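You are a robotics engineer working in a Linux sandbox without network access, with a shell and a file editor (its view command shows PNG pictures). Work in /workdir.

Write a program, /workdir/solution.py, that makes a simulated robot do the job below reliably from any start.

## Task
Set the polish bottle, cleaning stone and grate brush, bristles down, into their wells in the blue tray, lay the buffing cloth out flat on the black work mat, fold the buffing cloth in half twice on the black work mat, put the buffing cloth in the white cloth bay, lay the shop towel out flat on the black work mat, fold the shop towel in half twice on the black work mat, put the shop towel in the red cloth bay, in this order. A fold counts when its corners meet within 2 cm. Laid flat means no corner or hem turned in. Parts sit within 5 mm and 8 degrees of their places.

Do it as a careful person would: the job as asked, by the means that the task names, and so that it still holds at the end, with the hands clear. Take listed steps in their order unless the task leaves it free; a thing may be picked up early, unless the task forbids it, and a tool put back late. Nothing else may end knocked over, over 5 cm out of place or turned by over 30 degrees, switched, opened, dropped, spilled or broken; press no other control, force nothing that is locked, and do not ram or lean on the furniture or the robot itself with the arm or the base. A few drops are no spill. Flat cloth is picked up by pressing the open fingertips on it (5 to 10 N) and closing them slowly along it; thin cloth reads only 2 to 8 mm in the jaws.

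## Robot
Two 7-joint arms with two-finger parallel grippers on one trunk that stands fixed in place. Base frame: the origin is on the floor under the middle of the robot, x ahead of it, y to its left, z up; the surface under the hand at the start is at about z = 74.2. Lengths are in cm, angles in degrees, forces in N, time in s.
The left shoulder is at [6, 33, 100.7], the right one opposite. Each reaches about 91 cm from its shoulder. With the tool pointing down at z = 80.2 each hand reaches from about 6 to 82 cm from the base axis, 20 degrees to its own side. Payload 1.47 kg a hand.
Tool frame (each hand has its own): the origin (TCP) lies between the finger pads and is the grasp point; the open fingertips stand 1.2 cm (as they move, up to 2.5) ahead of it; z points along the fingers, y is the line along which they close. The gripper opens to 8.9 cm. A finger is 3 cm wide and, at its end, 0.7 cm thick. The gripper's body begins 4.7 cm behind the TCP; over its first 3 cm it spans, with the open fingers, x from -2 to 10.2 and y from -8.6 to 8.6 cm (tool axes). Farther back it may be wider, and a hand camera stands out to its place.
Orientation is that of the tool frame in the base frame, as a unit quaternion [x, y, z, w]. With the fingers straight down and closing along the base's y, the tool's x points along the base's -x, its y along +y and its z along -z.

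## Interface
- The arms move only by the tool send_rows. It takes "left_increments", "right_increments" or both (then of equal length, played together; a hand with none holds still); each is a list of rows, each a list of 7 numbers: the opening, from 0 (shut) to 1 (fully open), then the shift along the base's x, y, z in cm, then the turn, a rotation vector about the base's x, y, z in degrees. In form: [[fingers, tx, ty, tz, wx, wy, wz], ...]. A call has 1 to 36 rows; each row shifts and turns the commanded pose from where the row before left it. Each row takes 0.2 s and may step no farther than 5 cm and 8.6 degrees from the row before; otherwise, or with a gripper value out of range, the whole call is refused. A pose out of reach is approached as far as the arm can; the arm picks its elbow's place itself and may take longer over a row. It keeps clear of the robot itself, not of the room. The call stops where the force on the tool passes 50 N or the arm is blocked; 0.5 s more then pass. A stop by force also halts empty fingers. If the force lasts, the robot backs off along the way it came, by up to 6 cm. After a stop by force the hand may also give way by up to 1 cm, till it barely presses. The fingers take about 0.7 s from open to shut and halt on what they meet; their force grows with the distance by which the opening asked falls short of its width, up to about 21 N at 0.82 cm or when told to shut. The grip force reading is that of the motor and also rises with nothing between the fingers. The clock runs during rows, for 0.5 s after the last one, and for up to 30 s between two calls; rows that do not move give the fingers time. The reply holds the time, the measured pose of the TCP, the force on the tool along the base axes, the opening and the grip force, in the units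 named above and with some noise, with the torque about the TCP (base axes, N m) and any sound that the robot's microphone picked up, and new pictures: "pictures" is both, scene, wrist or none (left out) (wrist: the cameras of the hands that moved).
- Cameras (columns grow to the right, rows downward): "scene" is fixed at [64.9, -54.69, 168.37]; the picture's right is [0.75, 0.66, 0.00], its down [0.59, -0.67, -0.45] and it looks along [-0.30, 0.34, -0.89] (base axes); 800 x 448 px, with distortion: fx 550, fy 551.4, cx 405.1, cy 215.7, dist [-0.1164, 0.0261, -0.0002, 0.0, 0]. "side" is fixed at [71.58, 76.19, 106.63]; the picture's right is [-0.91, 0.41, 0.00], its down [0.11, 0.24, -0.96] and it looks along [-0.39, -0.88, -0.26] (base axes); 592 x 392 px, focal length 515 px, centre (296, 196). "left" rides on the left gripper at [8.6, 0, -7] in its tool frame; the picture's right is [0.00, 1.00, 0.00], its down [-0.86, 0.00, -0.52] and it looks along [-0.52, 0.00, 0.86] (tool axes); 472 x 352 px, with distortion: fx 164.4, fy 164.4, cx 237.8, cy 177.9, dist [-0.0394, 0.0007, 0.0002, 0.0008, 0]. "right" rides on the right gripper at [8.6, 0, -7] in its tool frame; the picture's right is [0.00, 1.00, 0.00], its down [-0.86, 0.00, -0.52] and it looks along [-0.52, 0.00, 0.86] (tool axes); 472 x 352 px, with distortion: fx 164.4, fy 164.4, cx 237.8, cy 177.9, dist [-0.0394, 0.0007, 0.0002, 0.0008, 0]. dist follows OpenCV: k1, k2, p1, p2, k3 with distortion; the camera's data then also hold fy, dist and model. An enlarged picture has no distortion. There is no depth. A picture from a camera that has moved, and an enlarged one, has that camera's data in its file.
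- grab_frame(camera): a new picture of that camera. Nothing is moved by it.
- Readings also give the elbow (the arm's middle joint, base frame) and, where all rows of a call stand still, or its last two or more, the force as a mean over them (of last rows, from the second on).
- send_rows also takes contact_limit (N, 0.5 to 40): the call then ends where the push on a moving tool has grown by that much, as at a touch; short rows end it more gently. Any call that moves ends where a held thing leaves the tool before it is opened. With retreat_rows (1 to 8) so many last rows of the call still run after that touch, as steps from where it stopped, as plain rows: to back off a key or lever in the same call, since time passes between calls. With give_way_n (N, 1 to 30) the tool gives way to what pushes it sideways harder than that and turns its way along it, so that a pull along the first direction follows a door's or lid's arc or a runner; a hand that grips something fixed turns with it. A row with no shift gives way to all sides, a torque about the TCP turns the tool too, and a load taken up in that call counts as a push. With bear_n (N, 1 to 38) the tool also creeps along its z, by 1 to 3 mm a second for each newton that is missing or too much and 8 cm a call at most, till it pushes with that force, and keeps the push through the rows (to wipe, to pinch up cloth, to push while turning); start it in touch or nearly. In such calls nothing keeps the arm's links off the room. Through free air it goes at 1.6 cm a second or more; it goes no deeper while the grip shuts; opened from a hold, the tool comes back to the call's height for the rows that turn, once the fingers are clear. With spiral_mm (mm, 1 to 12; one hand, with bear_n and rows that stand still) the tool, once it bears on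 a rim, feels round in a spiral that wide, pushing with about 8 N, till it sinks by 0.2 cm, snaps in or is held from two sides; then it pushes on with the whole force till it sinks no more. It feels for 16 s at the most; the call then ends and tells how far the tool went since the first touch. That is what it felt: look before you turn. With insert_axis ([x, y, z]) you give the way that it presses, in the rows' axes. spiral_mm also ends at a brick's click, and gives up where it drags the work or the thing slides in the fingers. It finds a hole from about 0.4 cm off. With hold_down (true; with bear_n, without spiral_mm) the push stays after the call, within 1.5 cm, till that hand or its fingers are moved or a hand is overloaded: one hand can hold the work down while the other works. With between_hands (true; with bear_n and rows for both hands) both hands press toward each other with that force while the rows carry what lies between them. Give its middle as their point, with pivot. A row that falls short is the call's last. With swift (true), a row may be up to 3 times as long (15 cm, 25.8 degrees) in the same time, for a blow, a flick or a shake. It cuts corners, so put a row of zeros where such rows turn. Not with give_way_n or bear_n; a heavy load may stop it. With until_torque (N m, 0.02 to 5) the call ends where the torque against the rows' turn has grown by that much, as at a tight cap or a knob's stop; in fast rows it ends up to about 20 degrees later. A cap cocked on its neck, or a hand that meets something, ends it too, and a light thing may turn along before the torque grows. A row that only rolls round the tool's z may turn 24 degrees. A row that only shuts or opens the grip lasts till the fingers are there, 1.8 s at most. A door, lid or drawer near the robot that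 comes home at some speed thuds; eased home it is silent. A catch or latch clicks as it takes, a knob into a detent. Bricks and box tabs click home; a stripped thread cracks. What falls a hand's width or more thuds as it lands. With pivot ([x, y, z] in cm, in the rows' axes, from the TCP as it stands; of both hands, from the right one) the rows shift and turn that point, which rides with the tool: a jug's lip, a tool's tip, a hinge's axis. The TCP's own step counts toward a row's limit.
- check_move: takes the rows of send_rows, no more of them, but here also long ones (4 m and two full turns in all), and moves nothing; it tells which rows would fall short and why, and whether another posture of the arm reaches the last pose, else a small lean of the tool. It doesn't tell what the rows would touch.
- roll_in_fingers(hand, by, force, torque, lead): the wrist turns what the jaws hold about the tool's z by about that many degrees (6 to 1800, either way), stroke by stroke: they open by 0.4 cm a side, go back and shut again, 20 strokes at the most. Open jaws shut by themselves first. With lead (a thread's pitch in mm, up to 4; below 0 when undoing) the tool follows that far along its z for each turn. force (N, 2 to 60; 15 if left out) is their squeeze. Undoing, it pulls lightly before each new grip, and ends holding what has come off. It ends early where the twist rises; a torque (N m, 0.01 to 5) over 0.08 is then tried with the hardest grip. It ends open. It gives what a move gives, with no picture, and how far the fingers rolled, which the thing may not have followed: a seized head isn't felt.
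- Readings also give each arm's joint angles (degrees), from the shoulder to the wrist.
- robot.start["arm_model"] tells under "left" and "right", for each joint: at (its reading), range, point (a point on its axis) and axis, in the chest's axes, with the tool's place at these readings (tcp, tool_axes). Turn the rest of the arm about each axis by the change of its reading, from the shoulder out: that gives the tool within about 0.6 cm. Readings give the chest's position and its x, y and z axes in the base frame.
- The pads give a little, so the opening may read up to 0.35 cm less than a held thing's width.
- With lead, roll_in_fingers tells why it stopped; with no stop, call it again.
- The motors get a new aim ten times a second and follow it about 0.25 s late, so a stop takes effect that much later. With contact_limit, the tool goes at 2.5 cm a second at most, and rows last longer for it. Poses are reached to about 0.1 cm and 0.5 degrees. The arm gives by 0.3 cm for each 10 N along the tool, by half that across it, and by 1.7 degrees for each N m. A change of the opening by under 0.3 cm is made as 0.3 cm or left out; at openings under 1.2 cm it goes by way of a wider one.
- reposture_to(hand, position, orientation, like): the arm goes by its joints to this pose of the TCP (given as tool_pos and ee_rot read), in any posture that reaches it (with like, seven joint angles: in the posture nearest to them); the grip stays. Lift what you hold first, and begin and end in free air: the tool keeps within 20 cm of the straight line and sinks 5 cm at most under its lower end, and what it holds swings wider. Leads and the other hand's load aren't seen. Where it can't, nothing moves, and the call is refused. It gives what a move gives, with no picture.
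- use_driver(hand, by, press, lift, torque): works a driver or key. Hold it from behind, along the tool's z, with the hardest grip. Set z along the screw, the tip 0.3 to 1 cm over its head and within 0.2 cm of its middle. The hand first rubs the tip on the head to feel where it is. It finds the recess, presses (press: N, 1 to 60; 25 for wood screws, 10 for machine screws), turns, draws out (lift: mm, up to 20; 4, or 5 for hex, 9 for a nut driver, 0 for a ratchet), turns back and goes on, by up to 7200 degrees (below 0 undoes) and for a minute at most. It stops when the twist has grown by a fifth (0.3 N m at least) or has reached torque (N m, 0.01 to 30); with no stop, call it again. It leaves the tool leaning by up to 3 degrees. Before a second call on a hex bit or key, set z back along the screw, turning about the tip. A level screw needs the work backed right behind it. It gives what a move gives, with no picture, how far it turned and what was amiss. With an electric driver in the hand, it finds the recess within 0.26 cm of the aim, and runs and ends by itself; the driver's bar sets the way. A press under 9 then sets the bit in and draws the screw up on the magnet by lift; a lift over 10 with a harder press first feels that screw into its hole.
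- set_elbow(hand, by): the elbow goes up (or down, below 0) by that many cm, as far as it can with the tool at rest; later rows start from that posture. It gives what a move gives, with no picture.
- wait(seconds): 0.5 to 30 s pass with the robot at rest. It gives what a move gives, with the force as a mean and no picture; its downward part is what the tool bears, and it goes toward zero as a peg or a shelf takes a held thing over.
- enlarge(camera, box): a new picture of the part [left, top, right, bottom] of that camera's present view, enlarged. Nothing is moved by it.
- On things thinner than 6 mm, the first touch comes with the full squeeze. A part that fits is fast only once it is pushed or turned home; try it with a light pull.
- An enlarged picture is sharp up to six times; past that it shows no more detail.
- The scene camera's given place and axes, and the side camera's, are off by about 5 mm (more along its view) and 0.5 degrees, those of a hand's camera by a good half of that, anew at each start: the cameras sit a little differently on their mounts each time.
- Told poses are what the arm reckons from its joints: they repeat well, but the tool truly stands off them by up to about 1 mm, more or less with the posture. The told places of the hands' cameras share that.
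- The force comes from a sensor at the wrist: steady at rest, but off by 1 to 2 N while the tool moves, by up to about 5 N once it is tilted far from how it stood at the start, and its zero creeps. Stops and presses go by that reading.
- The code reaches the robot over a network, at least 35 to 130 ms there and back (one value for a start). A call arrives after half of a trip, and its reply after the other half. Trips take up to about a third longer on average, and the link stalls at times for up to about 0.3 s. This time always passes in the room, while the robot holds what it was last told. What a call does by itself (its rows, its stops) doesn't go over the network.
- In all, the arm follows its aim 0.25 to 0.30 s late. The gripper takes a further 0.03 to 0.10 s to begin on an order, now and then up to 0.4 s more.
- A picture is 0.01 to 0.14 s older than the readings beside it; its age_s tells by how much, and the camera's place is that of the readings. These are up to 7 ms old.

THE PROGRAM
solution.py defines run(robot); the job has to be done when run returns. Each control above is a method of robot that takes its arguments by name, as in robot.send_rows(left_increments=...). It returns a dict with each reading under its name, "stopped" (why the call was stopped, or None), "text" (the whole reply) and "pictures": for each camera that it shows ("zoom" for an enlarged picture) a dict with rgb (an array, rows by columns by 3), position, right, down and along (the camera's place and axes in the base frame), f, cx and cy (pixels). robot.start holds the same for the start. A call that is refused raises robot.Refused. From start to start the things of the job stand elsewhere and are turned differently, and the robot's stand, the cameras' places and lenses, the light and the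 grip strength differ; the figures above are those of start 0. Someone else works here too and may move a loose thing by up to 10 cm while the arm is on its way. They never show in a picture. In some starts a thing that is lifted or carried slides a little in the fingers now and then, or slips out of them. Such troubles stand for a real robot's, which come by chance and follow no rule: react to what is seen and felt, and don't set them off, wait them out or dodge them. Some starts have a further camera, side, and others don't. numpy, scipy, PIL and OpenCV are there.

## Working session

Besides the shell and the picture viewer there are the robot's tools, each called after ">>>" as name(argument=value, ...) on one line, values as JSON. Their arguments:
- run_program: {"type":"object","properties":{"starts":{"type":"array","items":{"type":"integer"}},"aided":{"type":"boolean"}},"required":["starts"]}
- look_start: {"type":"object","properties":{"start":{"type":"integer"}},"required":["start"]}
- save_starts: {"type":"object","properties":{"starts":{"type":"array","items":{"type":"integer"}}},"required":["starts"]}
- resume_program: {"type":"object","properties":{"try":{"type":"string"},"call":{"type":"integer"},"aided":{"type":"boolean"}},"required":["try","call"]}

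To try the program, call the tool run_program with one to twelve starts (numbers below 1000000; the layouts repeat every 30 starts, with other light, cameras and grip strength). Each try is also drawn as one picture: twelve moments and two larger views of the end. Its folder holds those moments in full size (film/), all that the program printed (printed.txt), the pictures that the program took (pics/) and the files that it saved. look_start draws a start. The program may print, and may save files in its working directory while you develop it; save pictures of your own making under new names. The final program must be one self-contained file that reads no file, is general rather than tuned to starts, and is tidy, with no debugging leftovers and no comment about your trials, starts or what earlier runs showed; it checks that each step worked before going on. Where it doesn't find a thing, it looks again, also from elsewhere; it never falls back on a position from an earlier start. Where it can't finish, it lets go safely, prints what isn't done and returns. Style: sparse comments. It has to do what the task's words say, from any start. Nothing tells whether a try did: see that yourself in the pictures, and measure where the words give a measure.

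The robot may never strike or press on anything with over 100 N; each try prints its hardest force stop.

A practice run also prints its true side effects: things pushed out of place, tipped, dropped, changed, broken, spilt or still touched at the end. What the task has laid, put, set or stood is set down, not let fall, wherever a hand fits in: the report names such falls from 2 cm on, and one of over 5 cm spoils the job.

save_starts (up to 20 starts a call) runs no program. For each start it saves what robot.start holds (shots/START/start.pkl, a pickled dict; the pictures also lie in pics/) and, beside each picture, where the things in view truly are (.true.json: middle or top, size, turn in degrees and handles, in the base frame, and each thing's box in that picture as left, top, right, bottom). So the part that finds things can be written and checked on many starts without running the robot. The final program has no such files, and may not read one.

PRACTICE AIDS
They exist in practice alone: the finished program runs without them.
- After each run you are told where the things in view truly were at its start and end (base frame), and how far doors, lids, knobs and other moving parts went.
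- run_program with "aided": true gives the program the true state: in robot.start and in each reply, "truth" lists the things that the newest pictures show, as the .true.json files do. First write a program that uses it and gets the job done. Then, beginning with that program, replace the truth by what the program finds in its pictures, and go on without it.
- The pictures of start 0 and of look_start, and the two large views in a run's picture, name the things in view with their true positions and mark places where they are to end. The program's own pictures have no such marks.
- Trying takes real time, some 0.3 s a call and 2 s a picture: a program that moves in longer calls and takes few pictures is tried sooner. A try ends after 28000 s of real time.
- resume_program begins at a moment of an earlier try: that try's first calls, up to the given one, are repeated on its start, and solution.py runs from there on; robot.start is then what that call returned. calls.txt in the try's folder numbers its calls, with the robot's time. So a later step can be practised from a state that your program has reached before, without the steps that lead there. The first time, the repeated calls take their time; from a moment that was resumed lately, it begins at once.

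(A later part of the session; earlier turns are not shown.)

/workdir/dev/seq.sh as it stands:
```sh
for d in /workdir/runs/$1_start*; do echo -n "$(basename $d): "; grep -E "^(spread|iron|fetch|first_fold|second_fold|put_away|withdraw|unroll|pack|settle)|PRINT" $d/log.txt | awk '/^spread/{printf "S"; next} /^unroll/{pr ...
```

>>> run_program(starts=[0,1,2,3,5,6,8,9,12,13,16,17], aided=true)

```text
start 0: the program ran to its end; ended at 676 s after 389 calls; force stops 0; side effects: none; picture: runs/118_start0/film.png
truly, at the start (base frame, cm): polish bottle middle [46.0, -0.5, 80.1], turned 168.0 degrees; cleaning stone middle [33.0, -6.5, 76.3], turned -17.0 degrees; grate brush middle [51.1, -21.3, 76.1], turned -60.0 degrees; buffing cloth middle [29.9, 26.3, 74.5], its own corners [[19.6, 39.8, 74.1], [20.8, 13.5, 74.1], [39.4, 12.4, 74.1], [40.0, 38.9, 74.1]], 64% lying open; black work mat top [40.6, -11.1, 74.2], turned -90.0 degrees; white cloth bay top [31.6, -45.3, 74.3], turned -90.0 degrees; shop towel middle [59.6, 26.7, 74.9], its own corners [[54.1, 40.9, 74.1], [45.8, 15.9, 74.2], [67.5, 12.9, 74.1], [72.2, 38.2, 74.1]], 61% lying open; red cloth bay top [49.6, -45.3, 74.3], turned -90.0 degrees; care kit tray middle [40.6, -42.1, 75.5], turned -90.0 degrees
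truly, at the end (base frame, cm): polish bottle middle [28.0, -32.7, 80.3], turned 168.0 degrees; cleaning stone middle [36.7, -32.6, 76.5], turned -90.0 degrees; grate brush middle [50.2, -32.5, 76.3], turned -89.0 degrees; buffing cloth middle [31.7, -44.4, 75.0], its own corners [[25.3, -50.6, 74.9], [25.9, -50.9, 74.5], [23.3, -50.0, 74.8], [25.6, -50.6, 74.7]], 26% lying open; black work mat top [40.6, -11.1, 74.2], turned -90.0 degrees; white cloth bay top [31.8, -45.4, 74.3], turned -90.0 degrees; shop towel middle [49.9, -46.8, 74.9], its own corners [[58.1, -40.2, 74.5], [56.5, -42.0, 75.2], [57.6, -41.8, 75.0], [57.8, -41.1, 75.0]], 26% lying open; red cloth bay top [49.8, -45.3, 74.3], turned -90.0 degrees; care kit tray middle [40.8, -42.1, 75.5], turned -90.0 degrees; polish carton middle [80.2, 34.1, 80.5], turned -88.0 degrees; gas valve middle [46.2, 76.1, 77.1], turned -90.0 degrees
shop towel: a layer has stayed on the mat

start 1: the program ran to its end; ended at 621 s after 348 calls; force stops 0; side effects: none; picture: runs/118_start1/film.png
truly, at the start (base frame, cm): polish bottle middle [43.7, 3.0, 80.1], turned -26.0 degrees; cleaning stone middle [37.0, -5.3, 76.3], turned 163.0 degrees; grate brush middle [52.6, -4.1, 76.1], turned 173.0 degrees; buffing cloth middle [30.0, 30.7, 74.5], its own corners [[19.8, 44.4, 74.1], [20.4, 18.2, 74.1], [39.2, 16.7, 74.1], [40.4, 42.9, 74.1]], 64% lying open; black work mat top [40.6, -1.1, 74.2], turned -90.0 degrees; white cloth bay top [31.6, -35.3, 74.3], turned -90.0 degrees; shop towel middle [53.9, 38.5, 74.8], its own corners [[45.8, 51.4, 74.1], [42.3, 25.4, 74.1], [64.4, 26.4, 74.1], [64.1, 52.2, 74.1]], 61% lying open; red cloth bay top [49.6, -35.3, 74.3], turned -90.0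 degrees; care kit tray middle [40.6, -32.1, 75.5], turned -90.0 degrees; polish carton middle [80.2, 44.1, 80.5], turned -88.0 degrees
truly, at the end (base frame, cm): polish bottle middle [27.7, -22.7, 80.3], turned -26.0 degrees; cleaning stone middle [36.5, -22.5, 76.5], turned 90.0 degrees; grate brush middle [50.0, -22.5, 76.3], turned 90.0 degrees; buffing cloth middle [32.3, -35.5, 75.4], its own corners [[24.9, -41.8, 74.5], [26.4, -41.2, 74.4], [24.7, -40.3, 74.5], [25.1, -41.3, 74.5]], 23% lying open; black work mat top [40.6, -1.1, 74.2], turned -90.0 degrees; white cloth bay top [31.6, -35.4, 74.3], turned -90.0 degrees; shop towel middle [50.1, -35.4, 75.0], its own corners [[56.6, -42.6, 74.5], [56.2, -40.7, 75.7], [56.1, -42.8, 75.2], [56.2, -42.4, 75.2]], 26% lying open; red cloth bay top [49.6, -35.3, 74.3], turned -90.0 degrees; care kit tray middle [40.6, -32.1, 75.5], turned -90.0 degrees; polish carton middle [80.2, 44.1, 80.5], turned -88.0 degrees

start 2: the program ran to its end; ended at 669 s after 407 calls; force stops 0; side effects: none; picture: runs/118_start2/film.png
truly, at the start (base frame, cm): polish bottle middle [43.4, 13.4, 80.1], turned 151.0 degrees; cleaning stone middle [55.3, 2.2, 76.3], turned -63.0 degrees; grate brush middle [44.3, -4.5, 76.1], turned -144.0 degrees; buffing cloth middle [35.1, 41.8, 74.6], its own corners [[25.0, 55.5, 74.1], [25.4, 29.5, 74.1], [44.5, 28.0, 74.1], [45.3, 54.0, 74.1]], 62% lying open; black work mat top [45.6, 3.9, 74.2], turned -90.0 degrees; white cloth bay top [36.6, -30.3, 74.3], turned -90.0 degrees; shop towel middle [65.0, 41.6, 74.8], its own corners [[55.4, 53.5, 74.1], [55.0, 27.3, 74.2], [76.9, 30.8, 74.1], [73.5, 56.4, 74.1]], 61% lying open; red cloth bay top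 [54.6, -30.3, 74.3], turned -90.0 degrees; care kit tray middle [45.6, -27.1, 75.5], turned -90.0 degrees
truly, at the end (base frame, cm): polish bottle middle [32.9, -17.5, 80.3], turned 151.0 degrees; cleaning stone middle [41.7, -17.6, 76.5], turned -90.0 degrees; grate brush middle [55.2, -17.6, 76.3], turned -90.0 degrees; buffing cloth middle [36.9, -30.3, 75.0], its own corners [[30.0, -36.4, 74.7], [31.4, -36.8, 74.5], [31.0, -38.2, 74.9], [30.4, -36.9, 74.6]], 27% lying open; black work mat top [45.6, 3.9, 74.2], turned -90.0 degrees; white cloth bay top [36.7, -30.4, 74.3], turned -90.0 degrees; shop towel middle [55.4, -30.8, 74.9], its own corners [[63.0, -36.2, 74.5], [61.8, -37.7, 74.8], [61.9, -38.2, 74.5], [62.2, -36.4, 74.8]], 28% lying open; red cloth bay top [54.7, -30.3, 74.3], turned -90.0 degrees; care kit tray middle [45.7, -27.1, 75.5], turned -90.0 degrees

start 3: the program ran to its end; ended at 641 s after 370 calls; force stops 0; side effects: none; picture: runs/118_start3/film.png
truly, at the start (base frame, cm): polish bottle middle [64.3, -3.0, 80.1], turned 178.0 degrees; cleaning stone middle [56.7, 7.2, 76.3], turned 52.0 degrees; grate brush middle [49.4, -6.0, 76.1], turned 103.0 degrees; buffing cloth middle [47.0, 32.6, 74.6], its own corners [[36.5, 46.2, 74.1], [38.3, 19.6, 74.1], [56.9, 19.1, 74.1], [56.5, 45.3, 74.1]], 62% lying open; black work mat top [55.6, -1.1, 74.2], turned -90.0 degrees; white cloth bay top [46.6, -35.3, 74.3], turned -90.0 degrees; shop towel middle [73.2, 37.6, 74.8], its own corners [[62.5, 48.4, 74.1], [64.8, 22.3, 74.1], [86.0, 28.1, 74.1], [80.1, 53.2, 74.1]], 61% lying open; red cloth bay top [64.6, -35.3, 74.3], turned -90.0 degrees; care kit tray middle [55.6, -32.1, 75.5], turned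 -90.0 degrees
truly, at the end (base frame, cm): polish bottle middle [42.9, -22.6, 80.3], turned 178.0 degrees; cleaning stone middle [51.6, -22.5, 76.5], turned 90.0 degrees; grate brush middle [65.1, -22.5, 76.3], turned 90.0 degrees; buffing cloth middle [47.0, -33.3, 75.0], its own corners [[40.8, -37.9, 75.1], [41.3, -39.2, 74.5], [39.5, -41.3, 75.9], [41.0, -38.9, 74.8]], 30% lying open; black work mat top [55.6, -1.1, 74.2], turned -90.0 degrees; white cloth bay top [46.6, -35.4, 74.3], turned -90.0 degrees; shop towel middle [65.4, -35.0, 75.0], its own corners [[71.6, -41.7, 74.5], [72.1, -41.3, 75.1], [72.1, -41.8, 74.6], [71.0, -42.1, 74.7]], 26% lying open; red cloth bay top [64.6, -35.3, 74.3], turned -90.0 degrees; care kit tray middle [55.6, -32.1, 75.5], turned -90.0 degrees

start 5: the program ran to its end; ended at 285 s after 175 calls; force stops 0; side effects: none; picture: runs/118_start5/film.png
truly, at the start (base frame, cm): polish bottle middle [43.4, 4.6, 80.1], turned 37.0 degrees; cleaning stone middle [28.2, -13.1, 76.3], turned -147.0 degrees; grate brush middle [45.6, -7.5, 76.1], turned 125.0 degrees; buffing cloth middle [30.2, 28.8, 74.6], its own corners [[19.6, 42.2, 74.1], [21.3, 15.9, 74.1], [40.1, 15.3, 74.1], [39.9, 41.4, 74.1]], 63% lying open; black work mat top [40.6, -6.1, 74.2], turned -90.0 degrees; white cloth bay top [31.6, -40.3, 74.3], turned -90.0 degrees; shop towel middle [58.7, 27.5, 74.8], its own corners [[49.0, 39.3, 74.1], [48.8, 13.2, 74.1], [70.7, 16.9, 74.1], [67.1, 42.4, 74.1]], 60% lying open; red cloth bay top [49.6, -40.3, 74.3], turned -90.0 degrees; care kit tray middle [40.6, -37.1, 75.5], turned -90.0 degrees
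truly, at the end (base frame, cm): polish bottle middle [27.9, -27.6, 80.3], turned 37.0 degrees; cleaning stone middle [37.5, -14.4, 76.3], turned -152.0 degrees; grate brush middle [45.7, -7.4, 76.1], turned 125.0 degrees; buffing cloth middle [30.2, 28.8, 74.6], its own corners [[19.6, 42.2, 74.1], [21.3, 15.9, 74.1], [40.1, 15.3, 74.1], [39.9, 41.4, 74.1]], 63% lying open; black work mat top [40.6, -6.1, 74.2], turned -90.0 degrees; white cloth bay top [31.6, -40.3, 74.3], turned -90.0 degrees; shop towel middle [58.7, 27.5, 74.8], its own corners [[49.0, 39.3, 74.1], [48.8, 13.2, 74.1], [70.7, 16.9, 74.1], [67.1, 42.4, 74.1]], 60% lying open; red cloth bay top [49.6, -40.3, 74.3], turned -90.0 degrees; care kit tray middle [40.6, -37.1, 75.5], turned -90.0 degrees; polish carton middle [80.2, 39.1, 80.5], turned -88.0 degrees
cleaning stone: the part is not in the fingers
cleaning stone: the fingers met something on the way down
cleaning stone: the fingers met something on the way down

start 6: the program ran to its end; ended at 641 s after 362 calls; force stops 1, the hardest at 50 N; side effects: none; picture: runs/118_start6/film.png
truly, at the start (base frame, cm): polish bottle middle [50.9, -1.6, 80.1], turned -151.0 degrees; cleaning stone middle [47.1, -19.4, 76.3], turned -10.0 degrees; grate brush middle [39.1, -3.9, 76.1], turned 59.0 degrees; buffing cloth middle [29.2, 23.2, 74.6], its own corners [[18.3, 36.4, 74.1], [20.6, 10.1, 74.1], [39.4, 9.9, 74.1], [38.6, 36.0, 74.1]], 63% lying open; black work mat top [40.6, -11.1, 74.2], turned -90.0 degrees; white cloth bay top [31.6, -45.3, 74.3], turned -90.0 degrees; shop towel middle [55.6, 21.7, 74.9], its own corners [[47.1, 34.4, 74.1], [44.2, 8.4, 74.1], [66.5, 10.0, 74.1], [65.4, 35.6, 74.1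]], 61% lying open; red cloth bay top [49.6, -45.3, 74.3], turned -90.0 degrees; care kit tray middle [40.6, -42.1, 75.5], turned -90.0 degrees
truly, at the end (base frame, cm): polish bottle middle [27.9, -32.5, 80.3], turned -151.0 degrees; cleaning stone middle [36.6, -32.5, 76.5], turned -90.0 degrees; grate brush middle [50.1, -32.5, 76.3], turned 90.0 degrees; buffing cloth middle [32.2, -43.4, 74.9], its own corners [[25.1, -49.0, 75.4], [25.6, -50.0, 74.5], [26.6, -51.3, 75.5], [25.2, -48.5, 74.5]], 29% lying open; black work mat top [40.6, -11.1, 74.2], turned -90.0 degrees; white cloth bay top [31.6, -45.3, 74.3], turned -90.0 degrees; shop towel middle [50.3, -44.8, 75.0], its own corners [[57.4, -50.8, 74.5], [56.4, -52.5, 74.6], [55.7, -52.5, 74.5], [55.8, -51.6, 74.6]], 27% lying open; red cloth bay top [49.6, -45.3, 74.3], turned -90.0 degrees; care kit tray middle [40.6, -42.1, 75.5], turned -90.0 degrees; polish carton middle [80.2, 34.1, 80.5], turned -88.0 degrees
buffing cloth: stopped in row 4 (right hand): the force on the tool passed its limit at 50 N (the readings are

start 8: the program ran to its end; ended at 629 s after 360 calls; force stops 0; side effects: none; picture: runs/118_start8/film.png
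truly, at the start (base frame, cm): polish bottle middle [54.2, -4.1, 80.1], turned 105.0 degrees; cleaning stone middle [52.4, -17.3, 76.3], turned -41.0 degrees; grate brush middle [35.8, -12.0, 76.1], turned 14.0 degrees; buffing cloth middle [37.0, 22.6, 74.6], its own corners [[26.5, 36.2, 74.1], [28.3, 9.6, 74.1], [46.9, 9.1, 74.1], [46.5, 35.3, 74.1]], 62% lying open; black work mat top [45.6, -11.1, 74.2], turned -90.0 degrees; white cloth bay top [36.6, -45.3, 74.3], turned -90.0 degrees; shop towel middle [62.3, 23.3, 74.9], its own corners [[54.3, 36.2, 74.1], [50.6, 10.3, 74.2], [72.7, 11.2, 74.1], [72.6, 36.9, 74.1]], 61% lying open; red cloth bay top [54.6, -45.3, 74.3], turned -90.0 degrees; care kit tray middle [45.6, -42.1, 75.5], turned -90.0 degrees
truly, at the end (base frame, cm): polish bottle middle [32.8, -32.4, 80.3], turned 105.0 degrees; cleaning stone middle [41.5, -32.5, 76.5], turned -90.0 degrees; grate brush middle [54.9, -32.6, 76.3], turned 90.0 degrees; buffing cloth middle [37.2, -45.5, 74.8], its own corners [[29.1, -49.4, 74.6], [30.6, -51.0, 74.5], [28.8, -50.7, 74.8], [29.6, -51.2, 74.9]], 28% lying open; black work mat top [45.6, -11.1, 74.2], turned -90.0 degrees; white cloth bay top [36.5, -45.3, 74.3], turned -90.0 degrees; shop towel middle [55.0, -45.8, 75.0], its own corners [[61.8, -52.6, 74.5], [62.4, -50.5, 75.3], [62.4, -51.8, 74.5], [61.2, -52.5, 75.0]], 26% lying open; red cloth bay top [54.5, -45.4, 74.3], turned -90.0 degrees; care kit tray middle [45.5, -42.1, 75.5], turned -90.0 degrees; gas valve middle [44.0, 76.1, 77.1], turned -90.0 degrees; gas valve middle [51.2, 76.1, 77.1], turned -90.0 degrees

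start 9: the program ran to its end; ended at 712 s after 419 calls; force stops 0; side effects: none; picture: runs/118_start9/film.png
truly, at the start (base frame, cm): polish bottle middle [46.0, 8.9, 80.1], turned 34.0 degrees; cleaning stone middle [59.8, 9.8, 76.3], turned 100.0 degrees; grate brush middle [42.6, -1.7, 76.1], turned 109.0 degrees; buffing cloth middle [35.0, 39.1, 74.6], its own corners [[24.5, 52.5, 74.1], [26.0, 26.3, 74.1], [44.7, 25.4, 74.1], [44.8, 51.5, 74.1]], 62% lying open; black work mat top [45.6, 3.9, 74.2], turned -90.0 degrees; white cloth bay top [36.6, -30.3, 74.3], turned -90.0 degrees; shop towel middle [61.6, 38.3, 74.8], its own corners [[51.3, 49.6, 74.1], [52.5, 23.3, 74.2], [74.0, 28.2, 74.1], [69.1, 53.6, 74.1]], 60% lying open; red cloth bay top [54.6, -30.3, 74.3], turned -90.0 degrees; care kit tray middle [45.6, -27.1, 75.5], turned -90.0 degrees
truly, at the end (base frame, cm): polish bottle middle [32.7, -17.5, 80.3], turned 34.0 degrees; cleaning stone middle [41.5, -17.5, 76.5], turned 90.0 degrees; grate brush middle [54.9, -17.7, 76.3], turned 90.0 degrees; buffing cloth middle [36.2, -29.4, 75.2], its own corners [[30.3, -35.0, 74.7], [31.2, -33.4, 74.5], [31.6, -38.3, 75.4], [32.0, -36.1, 74.6]], 27% lying open; black work mat top [45.6, 3.9, 74.2], turned -90.0 degrees; white cloth bay top [36.4, -30.3, 74.3], turned -90.0 degrees; shop towel middle [54.6, -30.9, 75.0], its own corners [[62.1, -36.3, 74.5], [61.4, -37.2, 75.0], [61.5, -37.6, 74.5], [61.5, -37.0, 74.5]], 27% lying open; red cloth bay top [54.4, -30.4, 74.3], turned -90.0 degrees; care kit tray middle [45.4, -27.2, 75.5], turned -90.0 degrees

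start 12: the program ran to its end; ended at 1062 s after 562 calls; force stops 0; side effects: none; picture: runs/118_start12/film.png
truly, at the start (base frame, cm): polish bottle middle [45.2, -6.3, 80.1], turned -30.0 degrees; cleaning stone middle [57.0, -1.9, 76.3], turned -51.0 degrees; grate brush middle [59.2, 6.2, 76.1], turned 80.0 degrees; buffing cloth middle [39.5, 36.3, 74.6], its own corners [[28.9, 49.6, 74.1], [30.6, 23.6, 74.1], [49.4, 22.7, 74.1], [49.2, 48.9, 74.1]], 62% lying open; black work mat top [50.6, -1.1, 74.2], turned -90.0 degrees; white cloth bay top [41.6, -35.3, 74.3], turned -90.0 degrees; shop towel middle [65.6, 35.2, 74.8], its own corners [[55.1, 46.2, 74.1], [56.8, 20.1, 74.2], [78.2, 25.4, 74.1], [72.8, 50.6, 74.1]], 60% lying open; red cloth bay top [59.6, -35.3, 74.3], turned -90.0 degrees; care kit tray middle [50.6, -32.1, 75.5], turned -90.0 degrees
truly, at the end (base frame, cm): polish bottle middle [38.2, -22.6, 80.3], turned -30.0 degrees; cleaning stone middle [46.9, -22.6, 76.5], turned -89.0 degrees; grate brush middle [60.5, -22.4, 76.4], turned 91.0 degrees; buffing cloth middle [42.9, -36.1, 74.9], its own corners [[34.9, -30.5, 74.5], [39.7, -28.3, 74.5], [36.6, -28.8, 76.0], [35.9, -30.5, 74.5]], 28% lying open; black work mat top [50.6, -1.1, 74.2], turned -90.0 degrees; white cloth bay top [42.0, -35.4, 74.3], turned -90.0 degrees; shop towel middle [50.6, 1.1, 74.3], its own corners [[35.1, 14.6, 74.3], [37.3, -13.5, 74.6], [65.0, -11.5, 74.3], [63.0, 15.5, 74.3]], 100% lying open; red cloth bay top [60.0, -35.2, 74.3], turned -90.0 degrees; care kit tray middle [51.0, -32.1, 75.5], turned -90.0 degrees
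buffing cloth: the two layers are not both in the fingers
{cloth.name} is not folded in its bay')
<run_path>.Trouble: the shop towel is not folded in its bay

start 13: the program ran to its end; ended at 868 s after 507 calls; force stops 2, the hardest at 50 N; side effects: none; picture: runs/118_start13/film.png
truly, at the start (base frame, cm): polish bottle middle [55.4, -18.4, 80.1], turned -158.0 degrees; cleaning stone middle [53.7, -7.3, 76.3], turned 176.0 degrees; grate brush middle [38.1, -16.9, 76.1], turned 15.0 degrees; buffing cloth middle [39.8, 24.3, 74.6], its own corners [[29.1, 37.5, 74.1], [30.9, 11.4, 74.1], [49.6, 10.7, 74.1], [49.6, 36.8, 74.1]], 62% lying open; black work mat top [50.6, -11.1, 74.2], turned -90.0 degrees; white cloth bay top [41.6, -45.3, 74.3], turned -90.0 degrees; shop towel middle [65.2, 25.6, 74.8], its own corners [[56.7, 38.3, 74.1], [54.0, 12.2, 74.1], [76.0, 13.8, 74.1], [75.0, 39.5, 74.1]], 61% lying open; red cloth bay top [59.6, -45.3, 74.3], turned -90.0 degrees; care kit tray middle [50.6, -42.1, 75.5], turned -90.0 degrees
truly, at the end (base frame, cm): polish bottle middle [37.6, -32.4, 80.3], turned -165.0 degrees; cleaning stone middle [46.3, -32.5, 76.5], turned 90.0 degrees; grate brush middle [59.9, -32.7, 76.3], turned 90.0 degrees; buffing cloth middle [41.8, -44.1, 75.5], its own corners [[36.6, -36.3, 75.6], [36.4, -42.1, 74.5], [32.9, -40.6, 74.5], [36.0, -38.4, 74.5]], 23% lying open; black work mat top [50.6, -11.1, 74.2], turned -90.0 degrees; white cloth bay top [41.3, -45.3, 74.3], turned -90.0 degrees; shop towel middle [60.1, -45.7, 74.9], its own corners [[67.4, -51.9, 74.5], [67.2, -51.4, 75.3], [66.8, -52.5, 74.6], [67.0, -52.0, 74.6]], 28% lying open; red cloth bay top [59.3, -45.4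, 74.3], turned -90.0 degrees; care kit tray middle [50.4, -42.1, 75.5], turned -90.0 degrees
polish bottle: stopped in row 3 (right hand): the held thing left the tool; the commanded pose is now the meas
grate brush: the part is not in the fingers
buffing cloth: a layer has stayed on the mat

start 16: the program ran to its end; ended at 626 s after 358 calls; force stops 0; side effects: none; picture: runs/118_start16/film.png
truly, at the start (base frame, cm): polish bottle middle [27.2, 10.8, 80.1], turned 85.0 degrees; cleaning stone middle [30.1, -8.2, 76.3], turned -154.0 degrees; grate brush middle [45.7, -10.5, 76.1], turned -119.0 degrees; buffing cloth middle [29.9, 32.8, 74.5], its own corners [[18.2, 45.6, 74.1], [21.8, 19.4, 74.1], [40.4, 19.8, 74.1], [38.9, 45.9, 74.1]], 64% lying open; black work mat top [40.6, -1.1, 74.2], turned -90.0 degrees; white cloth bay top [31.6, -35.3, 74.3], turned -90.0 degrees; shop towel middle [56.3, 35.7, 74.8], its own corners [[51.8, 50.2, 74.1], [41.9, 25.9, 74.2], [63.5, 21.4, 74.1], [69.6, 46.4, 74.1]], 61% lying open; red cloth bay top [49.6, -35.3, 74.3], turned -90.0 degrees; care kit tray middle [40.6, -32.1, 75.5], turned -90.0 degrees
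truly, at the end (base frame, cm): polish bottle middle [27.6, -22.5, 80.3], turned 84.0 degrees; cleaning stone middle [36.3, -22.5, 76.5], turned 90.0 degrees; grate brush middle [49.8, -22.6, 76.3], turned -90.0 degrees; buffing cloth middle [31.7, -34.6, 74.8], its own corners [[25.0, -40.4, 74.6], [26.3, -41.9, 74.5], [23.7, -41.3, 75.0], [25.6, -40.3, 74.7]], 28% lying open; black work mat top [40.6, -1.1, 74.2], turned -90.0 degrees; white cloth bay top [31.2, -35.3, 74.3], turned -90.0 degrees; shop towel middle [47.9, -34.9, 75.0], its own corners [[55.1, -40.1, 74.5], [53.4, -42.5, 74.9], [55.0, -41.8, 74.5], [53.2, -42.2, 74.7]], 28% lying open; red cloth bay top [49.2, -35.4, 74.3], turned -90.0 degrees; care kit tray middle [40.2, -32.2, 75.5], turned -90.0 degrees; polish carton middle [80.2, 44.1, 80.5], turned -88.0 degrees

start 17: the program ran to its end; ended at 658 s after 368 calls; force stops 0; side effects: none; picture: runs/118_start17/film.png
truly, at the start (base frame, cm): polish bottle middle [61.4, -16.0, 80.1], turned -118.0 degrees; cleaning stone middle [68.8, -7.6, 76.3], turned -42.0 degrees; grate brush middle [46.1, -4.4, 76.1], turned -93.0 degrees; buffing cloth middle [40.2, 25.4, 74.5], its own corners [[29.2, 38.3, 74.1], [31.8, 12.2, 74.1], [50.5, 12.2, 74.1], [49.5, 38.3, 74.1]], 63% lying open; black work mat top [50.6, -11.1, 74.2], turned -90.0 degrees; white cloth bay top [41.6, -45.3, 74.3], turned -90.0 degrees; shop towel middle [65.6, 22.3, 74.8], its own corners [[57.9, 35.4, 74.1], [53.7, 9.6, 74.2], [75.7, 10.0, 74.1], [76.1, 35.7, 74.1]], 61% lying open; red cloth bay top [59.6, -45.3, 74.3], turned -90.0 degrees; care kit tray middle [50.6, -42.1, 75.5], turned -90.0 degrees
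truly, at the end (base frame, cm): polish bottle middle [37.6, -32.5, 80.3], turned -118.0 degrees; cleaning stone middle [46.3, -32.5, 76.5], turned -90.0 degrees; grate brush middle [60.0, -32.6, 76.3], turned -90.0 degrees; buffing cloth middle [41.8, -45.2, 75.2], its own corners [[34.0, -51.0, 74.5], [35.5, -48.5, 74.4], [34.9, -50.7, 74.5], [34.7, -50.8, 74.5]], 23% lying open; black work mat top [50.6, -11.1, 74.2], turned -90.0 degrees; white cloth bay top [41.4, -45.3, 74.3], turned -90.0 degrees; shop towel middle [60.0, -46.1, 74.9], its own corners [[66.6, -52.9, 74.5], [66.3, -52.5, 75.1], [66.2, -53.4, 74.7], [65.6, -53.4, 74.6]], 26% lying open; red cloth bay top [59.4, -45.4, 74.3], turned -90.0 degrees; care kit tray middle [50.4, -42.1, 75.5], turned -90.0 degrees
```

```bash
cd /workdir; sed -i 's/|settle)/|settle|draw_out|draw_back)/; s/\/^settle\/{printf "s";next}/\/^settle\/{printf "s";next} \/^draw_out\/{printf "o";next}/' dev/seq.sh; sh dev/seq.sh 118; echo; python3 dev/tb.py 118 green fold1,right,fold2,closed,bay,square,P; echo; python3 dev/tb.py 118 yellow fold1,right,fold2,closed,bay,square,P; cat runs/118_start5/printed.txt; tail -12 runs/118_start5/log.txt | cut -c1-200
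```

```text
118_start0:  | Si12Ps | fSiSi12P!wP
118_start1:  | Si12Ps | ffSi12Ps
118_start12:  | Si12!w2P | fffSSSuSSuSSSSSSSSSSSSi!
118_start13: !! | Si12P!wP!wP!wP | fSi12Ps
118_start16:  | Si12Ps | fffSi12Ps
118_start17:  | Si12Ps | fSiSi12Ps
118_start2:  | fSiSi12Ps | ffffSi12Ps
118_start3:  | ffSi12Ps | fffffSi12Ps
118_start5: !!!!!!!!!!!!!
118_start6:  | Si1!w12Ps | fSi12Ps
118_start8:  | Si12Ps | fSui12Ps
118_start9:  | Si12Ps | fffSuiSui12Ps

 0 1:[0.0,0.6,1.0][1.1,0.5,1.1] R0.26 fol(-7,4,3|-2,-1,2|-13,3)1.3 C0.29 !a layer has stayed on the ma! fol(-19,10,3|-9,13,-1|-7,4)2.2 C0.45 bay(-18,-16,7|-16,-5,5|-9,-3)2.5
 1 1:[-0.2,0.3,1.3][-0.2,-1.6,0.3] R0.23 fol(-7,4,16|-9,18,14|-4,-1)2.5 C0.35 bay(18,-16,15|-3,-17,10|9,-6)2.8 squ(19,-4,12|-2,-5,7|2,-4)2.3
 2 1:[-0.1,0.5,1.0][1.0,0.7,1.1] R0.24 fol(-7,4,4|-2,4,0|-12,6)1.3 C0.68 bay(-16,-25,3|-22,-21,0|-3,-9)3.0 squ(-15,-12,3|-20,-11,0|-2,-8)2.3
 3 1:[0.2,0.5,1.1][0.8,0.5,1.1] R0.24 fol(-5,9,1|-4,4,2|-10,4)1.1 C0.44 bay(1,-8,6|-3,-8,2|-5,-11)1.2 squ(4,5,6|-1,5,1|-4,-6)1.4
 5
 6 1:[0.0,0.3,1.1][0.7,0.6,1.1] R0.29 fol(-3,14,3|-6,12,1|-9,6)1.5 C0.53 bay(-18,-22,1|-17,-22,0|-8,-19)2.8 squ(-17,-10,1|-17,-17,0|-8,-16)2.4
 8 1:[-1.0,1.1,0.8][0.6,0.9,1.1] R0.29 fol(-6,0,5|1,-2,1|-11,4)1.3 C0.39 bay(22,-7,8|6,-3,2|1,-8)2.4 squ(21,6,8|8,6,0|1,-6)2.4
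 9 1:[-0.2,0.7,1.2][0.9,0.6,1.1] R0.29 fol(-7,3,5|1,0,1|-11,4)1.3 C0.73 C0.36 bay(-12,-21,5|-15,-15,0|-9,-11)2.5 squ(-9,-7,5|-13,-6,0|-7,-6)1.4
12 !PRINT {cloth.name} is not fo!
13 1:[-0.1,0.5,1.1][1.0,0.8,1.2] R0.26 fol(0,0,5|2,1,1|-10,7)1.3 C0.33 bay(3,-15,5|-8,-13,-1|-2,-8)1.6 squ(5,-2,8|-6,-6,1|-1,-4)1.4
16 1:[-0.8,0.9,1.1][0.1,0.7,1.2] R0.25 fol(-11,13,4|4,14,-1|-7,16)1.7 C0.97 C0.87 C0.44 bay(-25,-29,2|-19,-10,2|-21,-19)3.8 squ(-24,-17,4|-17,-1,0|-21,-19)3.0
17 1:[0.1,0.5,1.0][0.9,0.3,1.1] R0.25 fol(-3,2,4|0,-3,2|-8,2)0.9 C0.36 bay(2,-15,7|-6,-10,2|-5,-12)1.7 squ(4,-3,6|-5,-4,2|-5,-10)1.2

 0 1:[0.7,0.2,1.2][0.0,-0.1,1.2] R0.45 fol(7,-7,12|11,-6,8|1,-5)1.6 C0.26 bay(8,-15,-2|-1,11,2|3,-8)2.8 squ(4,-6,-4|-5,20,-1|1,-4)2.8
 1 1:[0.7,0.0,1.4][0.0,-0.4,1.1] R0.31 fol(1,-4,14|3,6,10|-1,-6)1.6 C0.39 bay(0,-24,-1|-12,-7,0|-2,-8)2.4 squ(-6,-15,-1|-15,2,0|-4,-2)1.9
 2 1:[0.4,0.0,1.2][0.0,-0.5,1.0] R0.32 fol(7,-4,12|8,1,5|4,-6)1.4 C0.36 bay(8,-24,-1|22,-20,3|9,-14)3.0 squ(4,-14,-2|18,-11,2|5,-4)2.1
 3 1:[0.2,0.4,1.5][-0.1,-0.3,1.1] R0.8 fol(13,0,11|2,8,2|14,-10)2.2 C0.36 bay(17,-18,-7|39,0,7|14,-14)4.0 squ(12,-5,-5|34,12,9|10,-2)3.7
 5
 6 !stopped in row 4 (right hand! 1:[0.5,0.1,1.2][-0.3,-0.4,1.1] R0.92 fol(-109,-96,18|-7,15,-2|3,-9)15.2 C0.32 bay(16,-15,-2|28,-24,9|-1,-8)3.8 squ(10,-5,-9|23,-15,1|-6,-1)3.4
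 8 1:[0.4,0.4,1.4][0.1,0.0,1.1] R0.83 fol(-1,-15,16|7,-4,7|-1,-1)2.2 squ(0,0,15|-6,7,5|-7,-2)1.5 C0.36 bay(18,-24,0|15,-6,3|20,-12)3.0 squ(15,-15,-1|12,3,2|18,-6)2.1
 9 1:[0.0,0.4,1.5][0.1,-0.2,1.1] R0.39 fol(-4,5,20|-10,24,5|3,-2)2.9 squ(14,9,20|-15,2,3|6,6)3.4 squ(13,17,23|-15,3,1|5,6)3.8 C0.29 bay(-13,-12,-1|35,-13,9|12,-13)4.9 squ(-16,-8,-2|33,-13,7|11,-18)5.0
12 1:[1.0,0.1,1.5][0.1,-0.3,1.1] R0.23 !the two layers are not both! 1:[1.5,0.4,1.5][0.0,-0.5,1.1] 1:[0.4,-0.6,1.9][0.1,-0.7,1.1] R0.41 fol(17,-11,16|-3,13,-1|7,-5)3.6 squ(36,22,21|-1,7,1|8,7)4.7 C0.32 bay(-22,-48,0|-17,-17,15|0,-10)5.3
13 1:[0.6,0.4,1.2][-0.5,0.1,1.1] R0.36 fol(-8,3,16|-9,17,7|5,-3)2.5 squ(8,1,17|-17,-9,7|3,6)2.9 squ(2,-1,16|-17,-9,7|3,5)2.5 C0.23 !a layer has stayed on the ma! fol(-4,3,15|-14,21,7|4,-1)2.9 squ(7,32,13|-20,-3,7|1,13)4.5 squ(-2,22,15|-21,-3,7|1,12)3.2 squ(3,27,15|-20,-1,7|2,13)3.7 C0.36 !stopped in row 7 (left hand)! fol(17,7,14|6,33,4|15,4)3.4 C0.79 C0.82 C0.33 !stopped in row 6 (left hand)! fol(13,-2,13|6,30,3|16,3)3.4 C0.33 bay(57,1,-12|42,36,-12|20,6)5.8
16 1:[0.1,0.0,1.3][0.1,-0.4,1.1] R0.36 fol(1,-5,13|7,5,8|1,-6)1.5 C0.25 bay(19,-26,-5|14,2,-4|1,-9)3.3 squ(14,-14,-1|9,13,4|-1,-6)2.8
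17 1:[0.8,0.0,1.4][0.0,-0.3,1.1] R0.86 fol(-94,-107,11|-2,-4,3|-5,-2)14.3 C0.25 bay(-20,-27,0|2,-18,0|1,-11)3.4 squ(-25,-14,-1|-3,-9,0|-2,-7)2.9
cleaning stone: the part is not in the fingers
cleaning stone: the fingers met something on the way down
cleaning stone: the fingers met something on the way down
   #174 look right
      true [37.5, -14.4, 76.3] yaw -152.0 tilt 0
 -> fit (<[ 40.54 -37.24  76.35] -0> 0.69)
 -> fit (<[ 40.54 -37.24  76.35] -0> 0.69)
 -> fit (<[ 42.79 -37.25  76.35] -0> 0.49)
 -> fit (<[ 38.82 -37.23  76.35] -0> 0.54)
 -> refit_tray ( )
   #175 look right
      true [37.5, -14.4, 76.3] yaw -152.0 tilt 0
PRINT le(f'the {part.name} is not in its well')
<run_path>.Trouble: the cleaning stone is not in its well
```

```bash
cd /workdir && wc -l src/*.py && cat src/p0_head.py src/p3_body.py
```

```text
   45 src/p0_head.py
  270 src/p1_vision.py
   46 src/p2_things.py
  151 src/p3_body.py
  343 src/p4_parts.py
  133 src/p5_sheets.py
  574 src/p6_cloth.py
   20 src/p9_run.py
 1582 total
"""Packs the grill care kit: three parts into their wells, two cloths folded twice into their bays."""
from collections import Counter
from dataclasses import dataclass

import cv2
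import numpy as np
from scipy.spatial.transform import Rotation

HANDS = ('left', 'right')
TABLE, MAT, STRIP, WELL_FLOOR, TRAY_TOP = 74.0, 74.2, 76.35, 74.4, 77.0
UP = np.array([0., 0., 1.])


class Trouble(Exception):
    """A step could not be done."""


def vec(*v):
    return np.hstack(v).astype(float)


def norm(v):
    return float(np.linalg.norm(v))


def unit(v):
    return np.asarray(v, float) / max(norm(v), 1e-9)


def bearing(v):
    return float(np.degrees(np.arctan2(v[1], v[0])))


def toward(angle):
    return vec(np.cos(np.radians(angle)), np.sin(np.radians(angle)))


def turn(*rotvec):
    return Rotation.from_rotvec(vec(*rotvec), degrees=True).as_matrix()


def wrap(angle, period=360):
    return (angle + period / 2) % period - period / 2


# ---------------------------------------------------------------- the arms

SHOULDER = {'left': vec(6, 33), 'right': vec(6, -33)}
SIDE = {'left': 1, 'right': -1}
FULL_WIDTH, WRIST = 8.9, 26.7
FINGERS_DOWN = np.diag([-1., 1., -1.])


def tool_axes(yaw, lean=(0, 0)):
    """Yaw 0 has the camera toward the robot; lean is the level vector, in degrees, along which the fingers point."""
    return turn(lean[1], -lean[0], 0) @ turn(0, 0, yaw) @ FINGERS_DOWN


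def finger_reach(width):
    """How far the fingertips stand ahead of the TCP."""
    return np.sqrt(5.4 ** 2 - (max(width - 1.9, 0) / 2) ** 2) - 2.88


def spare_reach(hand, place):
    """How much farther the upright tool could go from its shoulder."""
    return np.sqrt(72.3 ** 2 - max(place[2] - 77, 0) ** 2) - norm(place[:2] - SHOULDER[hand])


def reaching_lean(hand, place):
    return unit(place[:2] - SHOULDER[hand]) * np.clip((1 - spare_reach(hand, place)) / .38, 0, 35)


def wrist_yaw(hand, place, yaw, period=360, near=None):
    """The yaw, among those that differ by the period, that the wrist reaches best."""
    middle = bearing(place[:2] - SHOULDER[hand]) + SIDE[hand] * 172
    options = [yaw + k * period for k in range(-12, 13)]
    allowed = [a for a in options if abs(a - middle) < 168] or [min(options, key=lambda a: abs(a - middle))]
    return min(allowed, key=lambda a: abs(a - (middle if near is None else near)))


class Body:
    def __init__(self, robot):
        self.robot, self.now = robot, robot.start
        self.width = {h: self.opening(h) if self.opening(h) > 5 else 0 for h in HANDS}
        self.mounts = {h: Mount() for h in HANDS}

    def place(self, hand):
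        return vec(self.now[hand + '_tool_pos'])

    def axes(self, hand):
        return Rotation.from_quat(self.now[hand + '_ee_rot']).as_matrix()

    def opening(self, hand):
        return self.now[hand + '_opening']

    def force(self, hand):
        return vec(self.now[hand + '_ft_force'])

    def lean(self, hand):
        z = self.axes(hand)[:, 2]
        return unit(z[:2]) * np.degrees(np.arctan2(norm(z[:2]), -z[2]))

    def yaw(self, hand):
        lean = self.lean(hand)
        yaw = bearing(-turn(-lean[1], lean[0], 0) @ self.axes(hand)[:, 0])
        wound = bearing(self.place(hand)[:2] - SHOULDER[hand]) + SIDE[hand] * (171 + self.now[hand + '_joint angles'][6])
        return wound + wrap(yaw - wound)

    def call(self, control, **arguments):
        try:
            self.now = getattr(self.robot, control)(**arguments)
        except self.robot.Refused as refusal:
            raise Trouble(f'{control} was refused: {refusal}')
        return self.now

    def call_camera(self, control, hand, **arguments):
        return next(iter(getattr(self.robot, control)(camera=hand, **arguments)['pictures'].values()))

    def look(self, hand):
        return View(self.call_camera('grab_frame', hand), self.mounts[hand], self.opening(hand))

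    def plan(self, paths, step, spin):
        """Rows for each hand's stations, which may give: to, by, z, yaw, lean, width and the least number of rows."""
        at = {h: dict(to=self.place(h), yaw=self.yaw(h), lean=self.lean(h), width=self.width[h]) for h in paths}
        rows = {h: [] for h in paths}
        for index in range(max(map(len, paths.values()))):
            goal, count = {}, 1
            for h, path in paths.items():
                station = path[index] if index < len(path) else {}
                g = goal[h] = {key: station.get(key, value) for key, value in at[h].items()}
                g['to'], g['lean'] = vec(g['to']) + station.get('by', 0), vec(g['lean'])
                g['to'][2] = station.get('z', g['to'][2])
                swing = abs(g['yaw'] - at[h]['yaw']) + norm(g['lean'] - at[h]['lean'])
                count = max(count, station.get('rows', 1), int(np.ceil(max(norm(g['to'] - at[h]['to']) / step, swing / spin) - .02)))
            for h, g in goal.items():
                poses = [{key: value + (g[key] - value) * k / count for key, value in at[h].items()} for k in range(count + 1)]
                for a, b in zip(poses, poses[1:]):
                    twist = Rotation.from_matrix(tool_axes(b['yaw'], b['lean']) @ tool_axes(a['yaw'], a['lean']).T)
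                    rows[h].append(vec(np.clip(b['width'] / FULL_WIDTH, 0, 1), b['to'] - a['to'], twist.as_rotvec(degrees=True)).tolist())
            at = goal
        return rows, at

    def move(self, paths, step=4.5, spin=8.2, may_empty=False, **options):
        """Moves the hands together; tells whether a touch ended it, and raises Trouble for any other early end."""
        rows, goal = self.plan(paths, step, spin)
        for first in range(0, max(map(len, rows.values())), 36):
            self.call('send_rows', **{h + '_increments': r[first:first + 36] for h, r in rows.items()}, **options)
            self.width.update({h: r[first:first + 36][-1][0] * FULL_WIDTH for h, r in rows.items()})
            stop = self.now['stopped']
            if stop and 'as much as was asked' in stop:
                return True
            if stop and may_empty and 'left the tool' in stop:
                return False
            if stop:
                raise Trouble(stop)
        free = slice(2) if 'bear_n' in options else slice(3)
        if any(norm((self.place(h) - g['to'])[free]) > 1.2 for h, g in goal.items()):
            raise Trouble('a hand fell short of its place')
        return False

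    def go(self, hand, *stations, **options):
        return self.move({hand: stations}, **options)

    def raise_elbow(self, hand, play=35):
        """Brings the arm back into the upright plane through its hand: clear of the walls and of its joints' ends."""
        share = 1
        for _ in range(6):
            joints = vec(self.now[hand + '_joint angles'])
            if abs(joints[2]) < play and abs(joints[4]) < min(play, 15):
                return
            upright = vec(bearing(self.place(hand)[:2] - SHOULDER[hand]), joints[1] * np.cos(np.radians(joints[2])), 0, joints[3], 0, joints[5:])
            try:
                self.call('reposture_to', hand=hand, position=self.place(hand).tolist(), orientation=self.now[hand + '_ee_rot'],
                          like=(joints + share * (upright - joints)).tolist())
                if share == 1:
                    return
                share = 1
            except Trouble:
                share /= 2

    def fly(self, goals, height=92):
        """Takes empty hands, over everything on the table, to their goals: a place and a yaw each."""
        paths = {}
        for h, (place, yaw) in goals.items():
            here, there = self.place(h), vec(place[:2], max(place[2], height))
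            rise = vec(here[:2], max(here[2], height))
            paths[h] = [dict(to=rise, lean=reaching_lean(h, rise)), dict(to=there, yaw=yaw, lean=reaching_lean(h, there))]
            if place[2] < height:
                paths[h].append(dict(to=place, lean=reaching_lean(h, place)))
        if all(self.place(h)[2] > height - .5 for h in goals):
            paths = {h: path[1:] for h, path in paths.items()}
        self.move(paths)
        for h in goals:
            self.raise_elbow(h)
```

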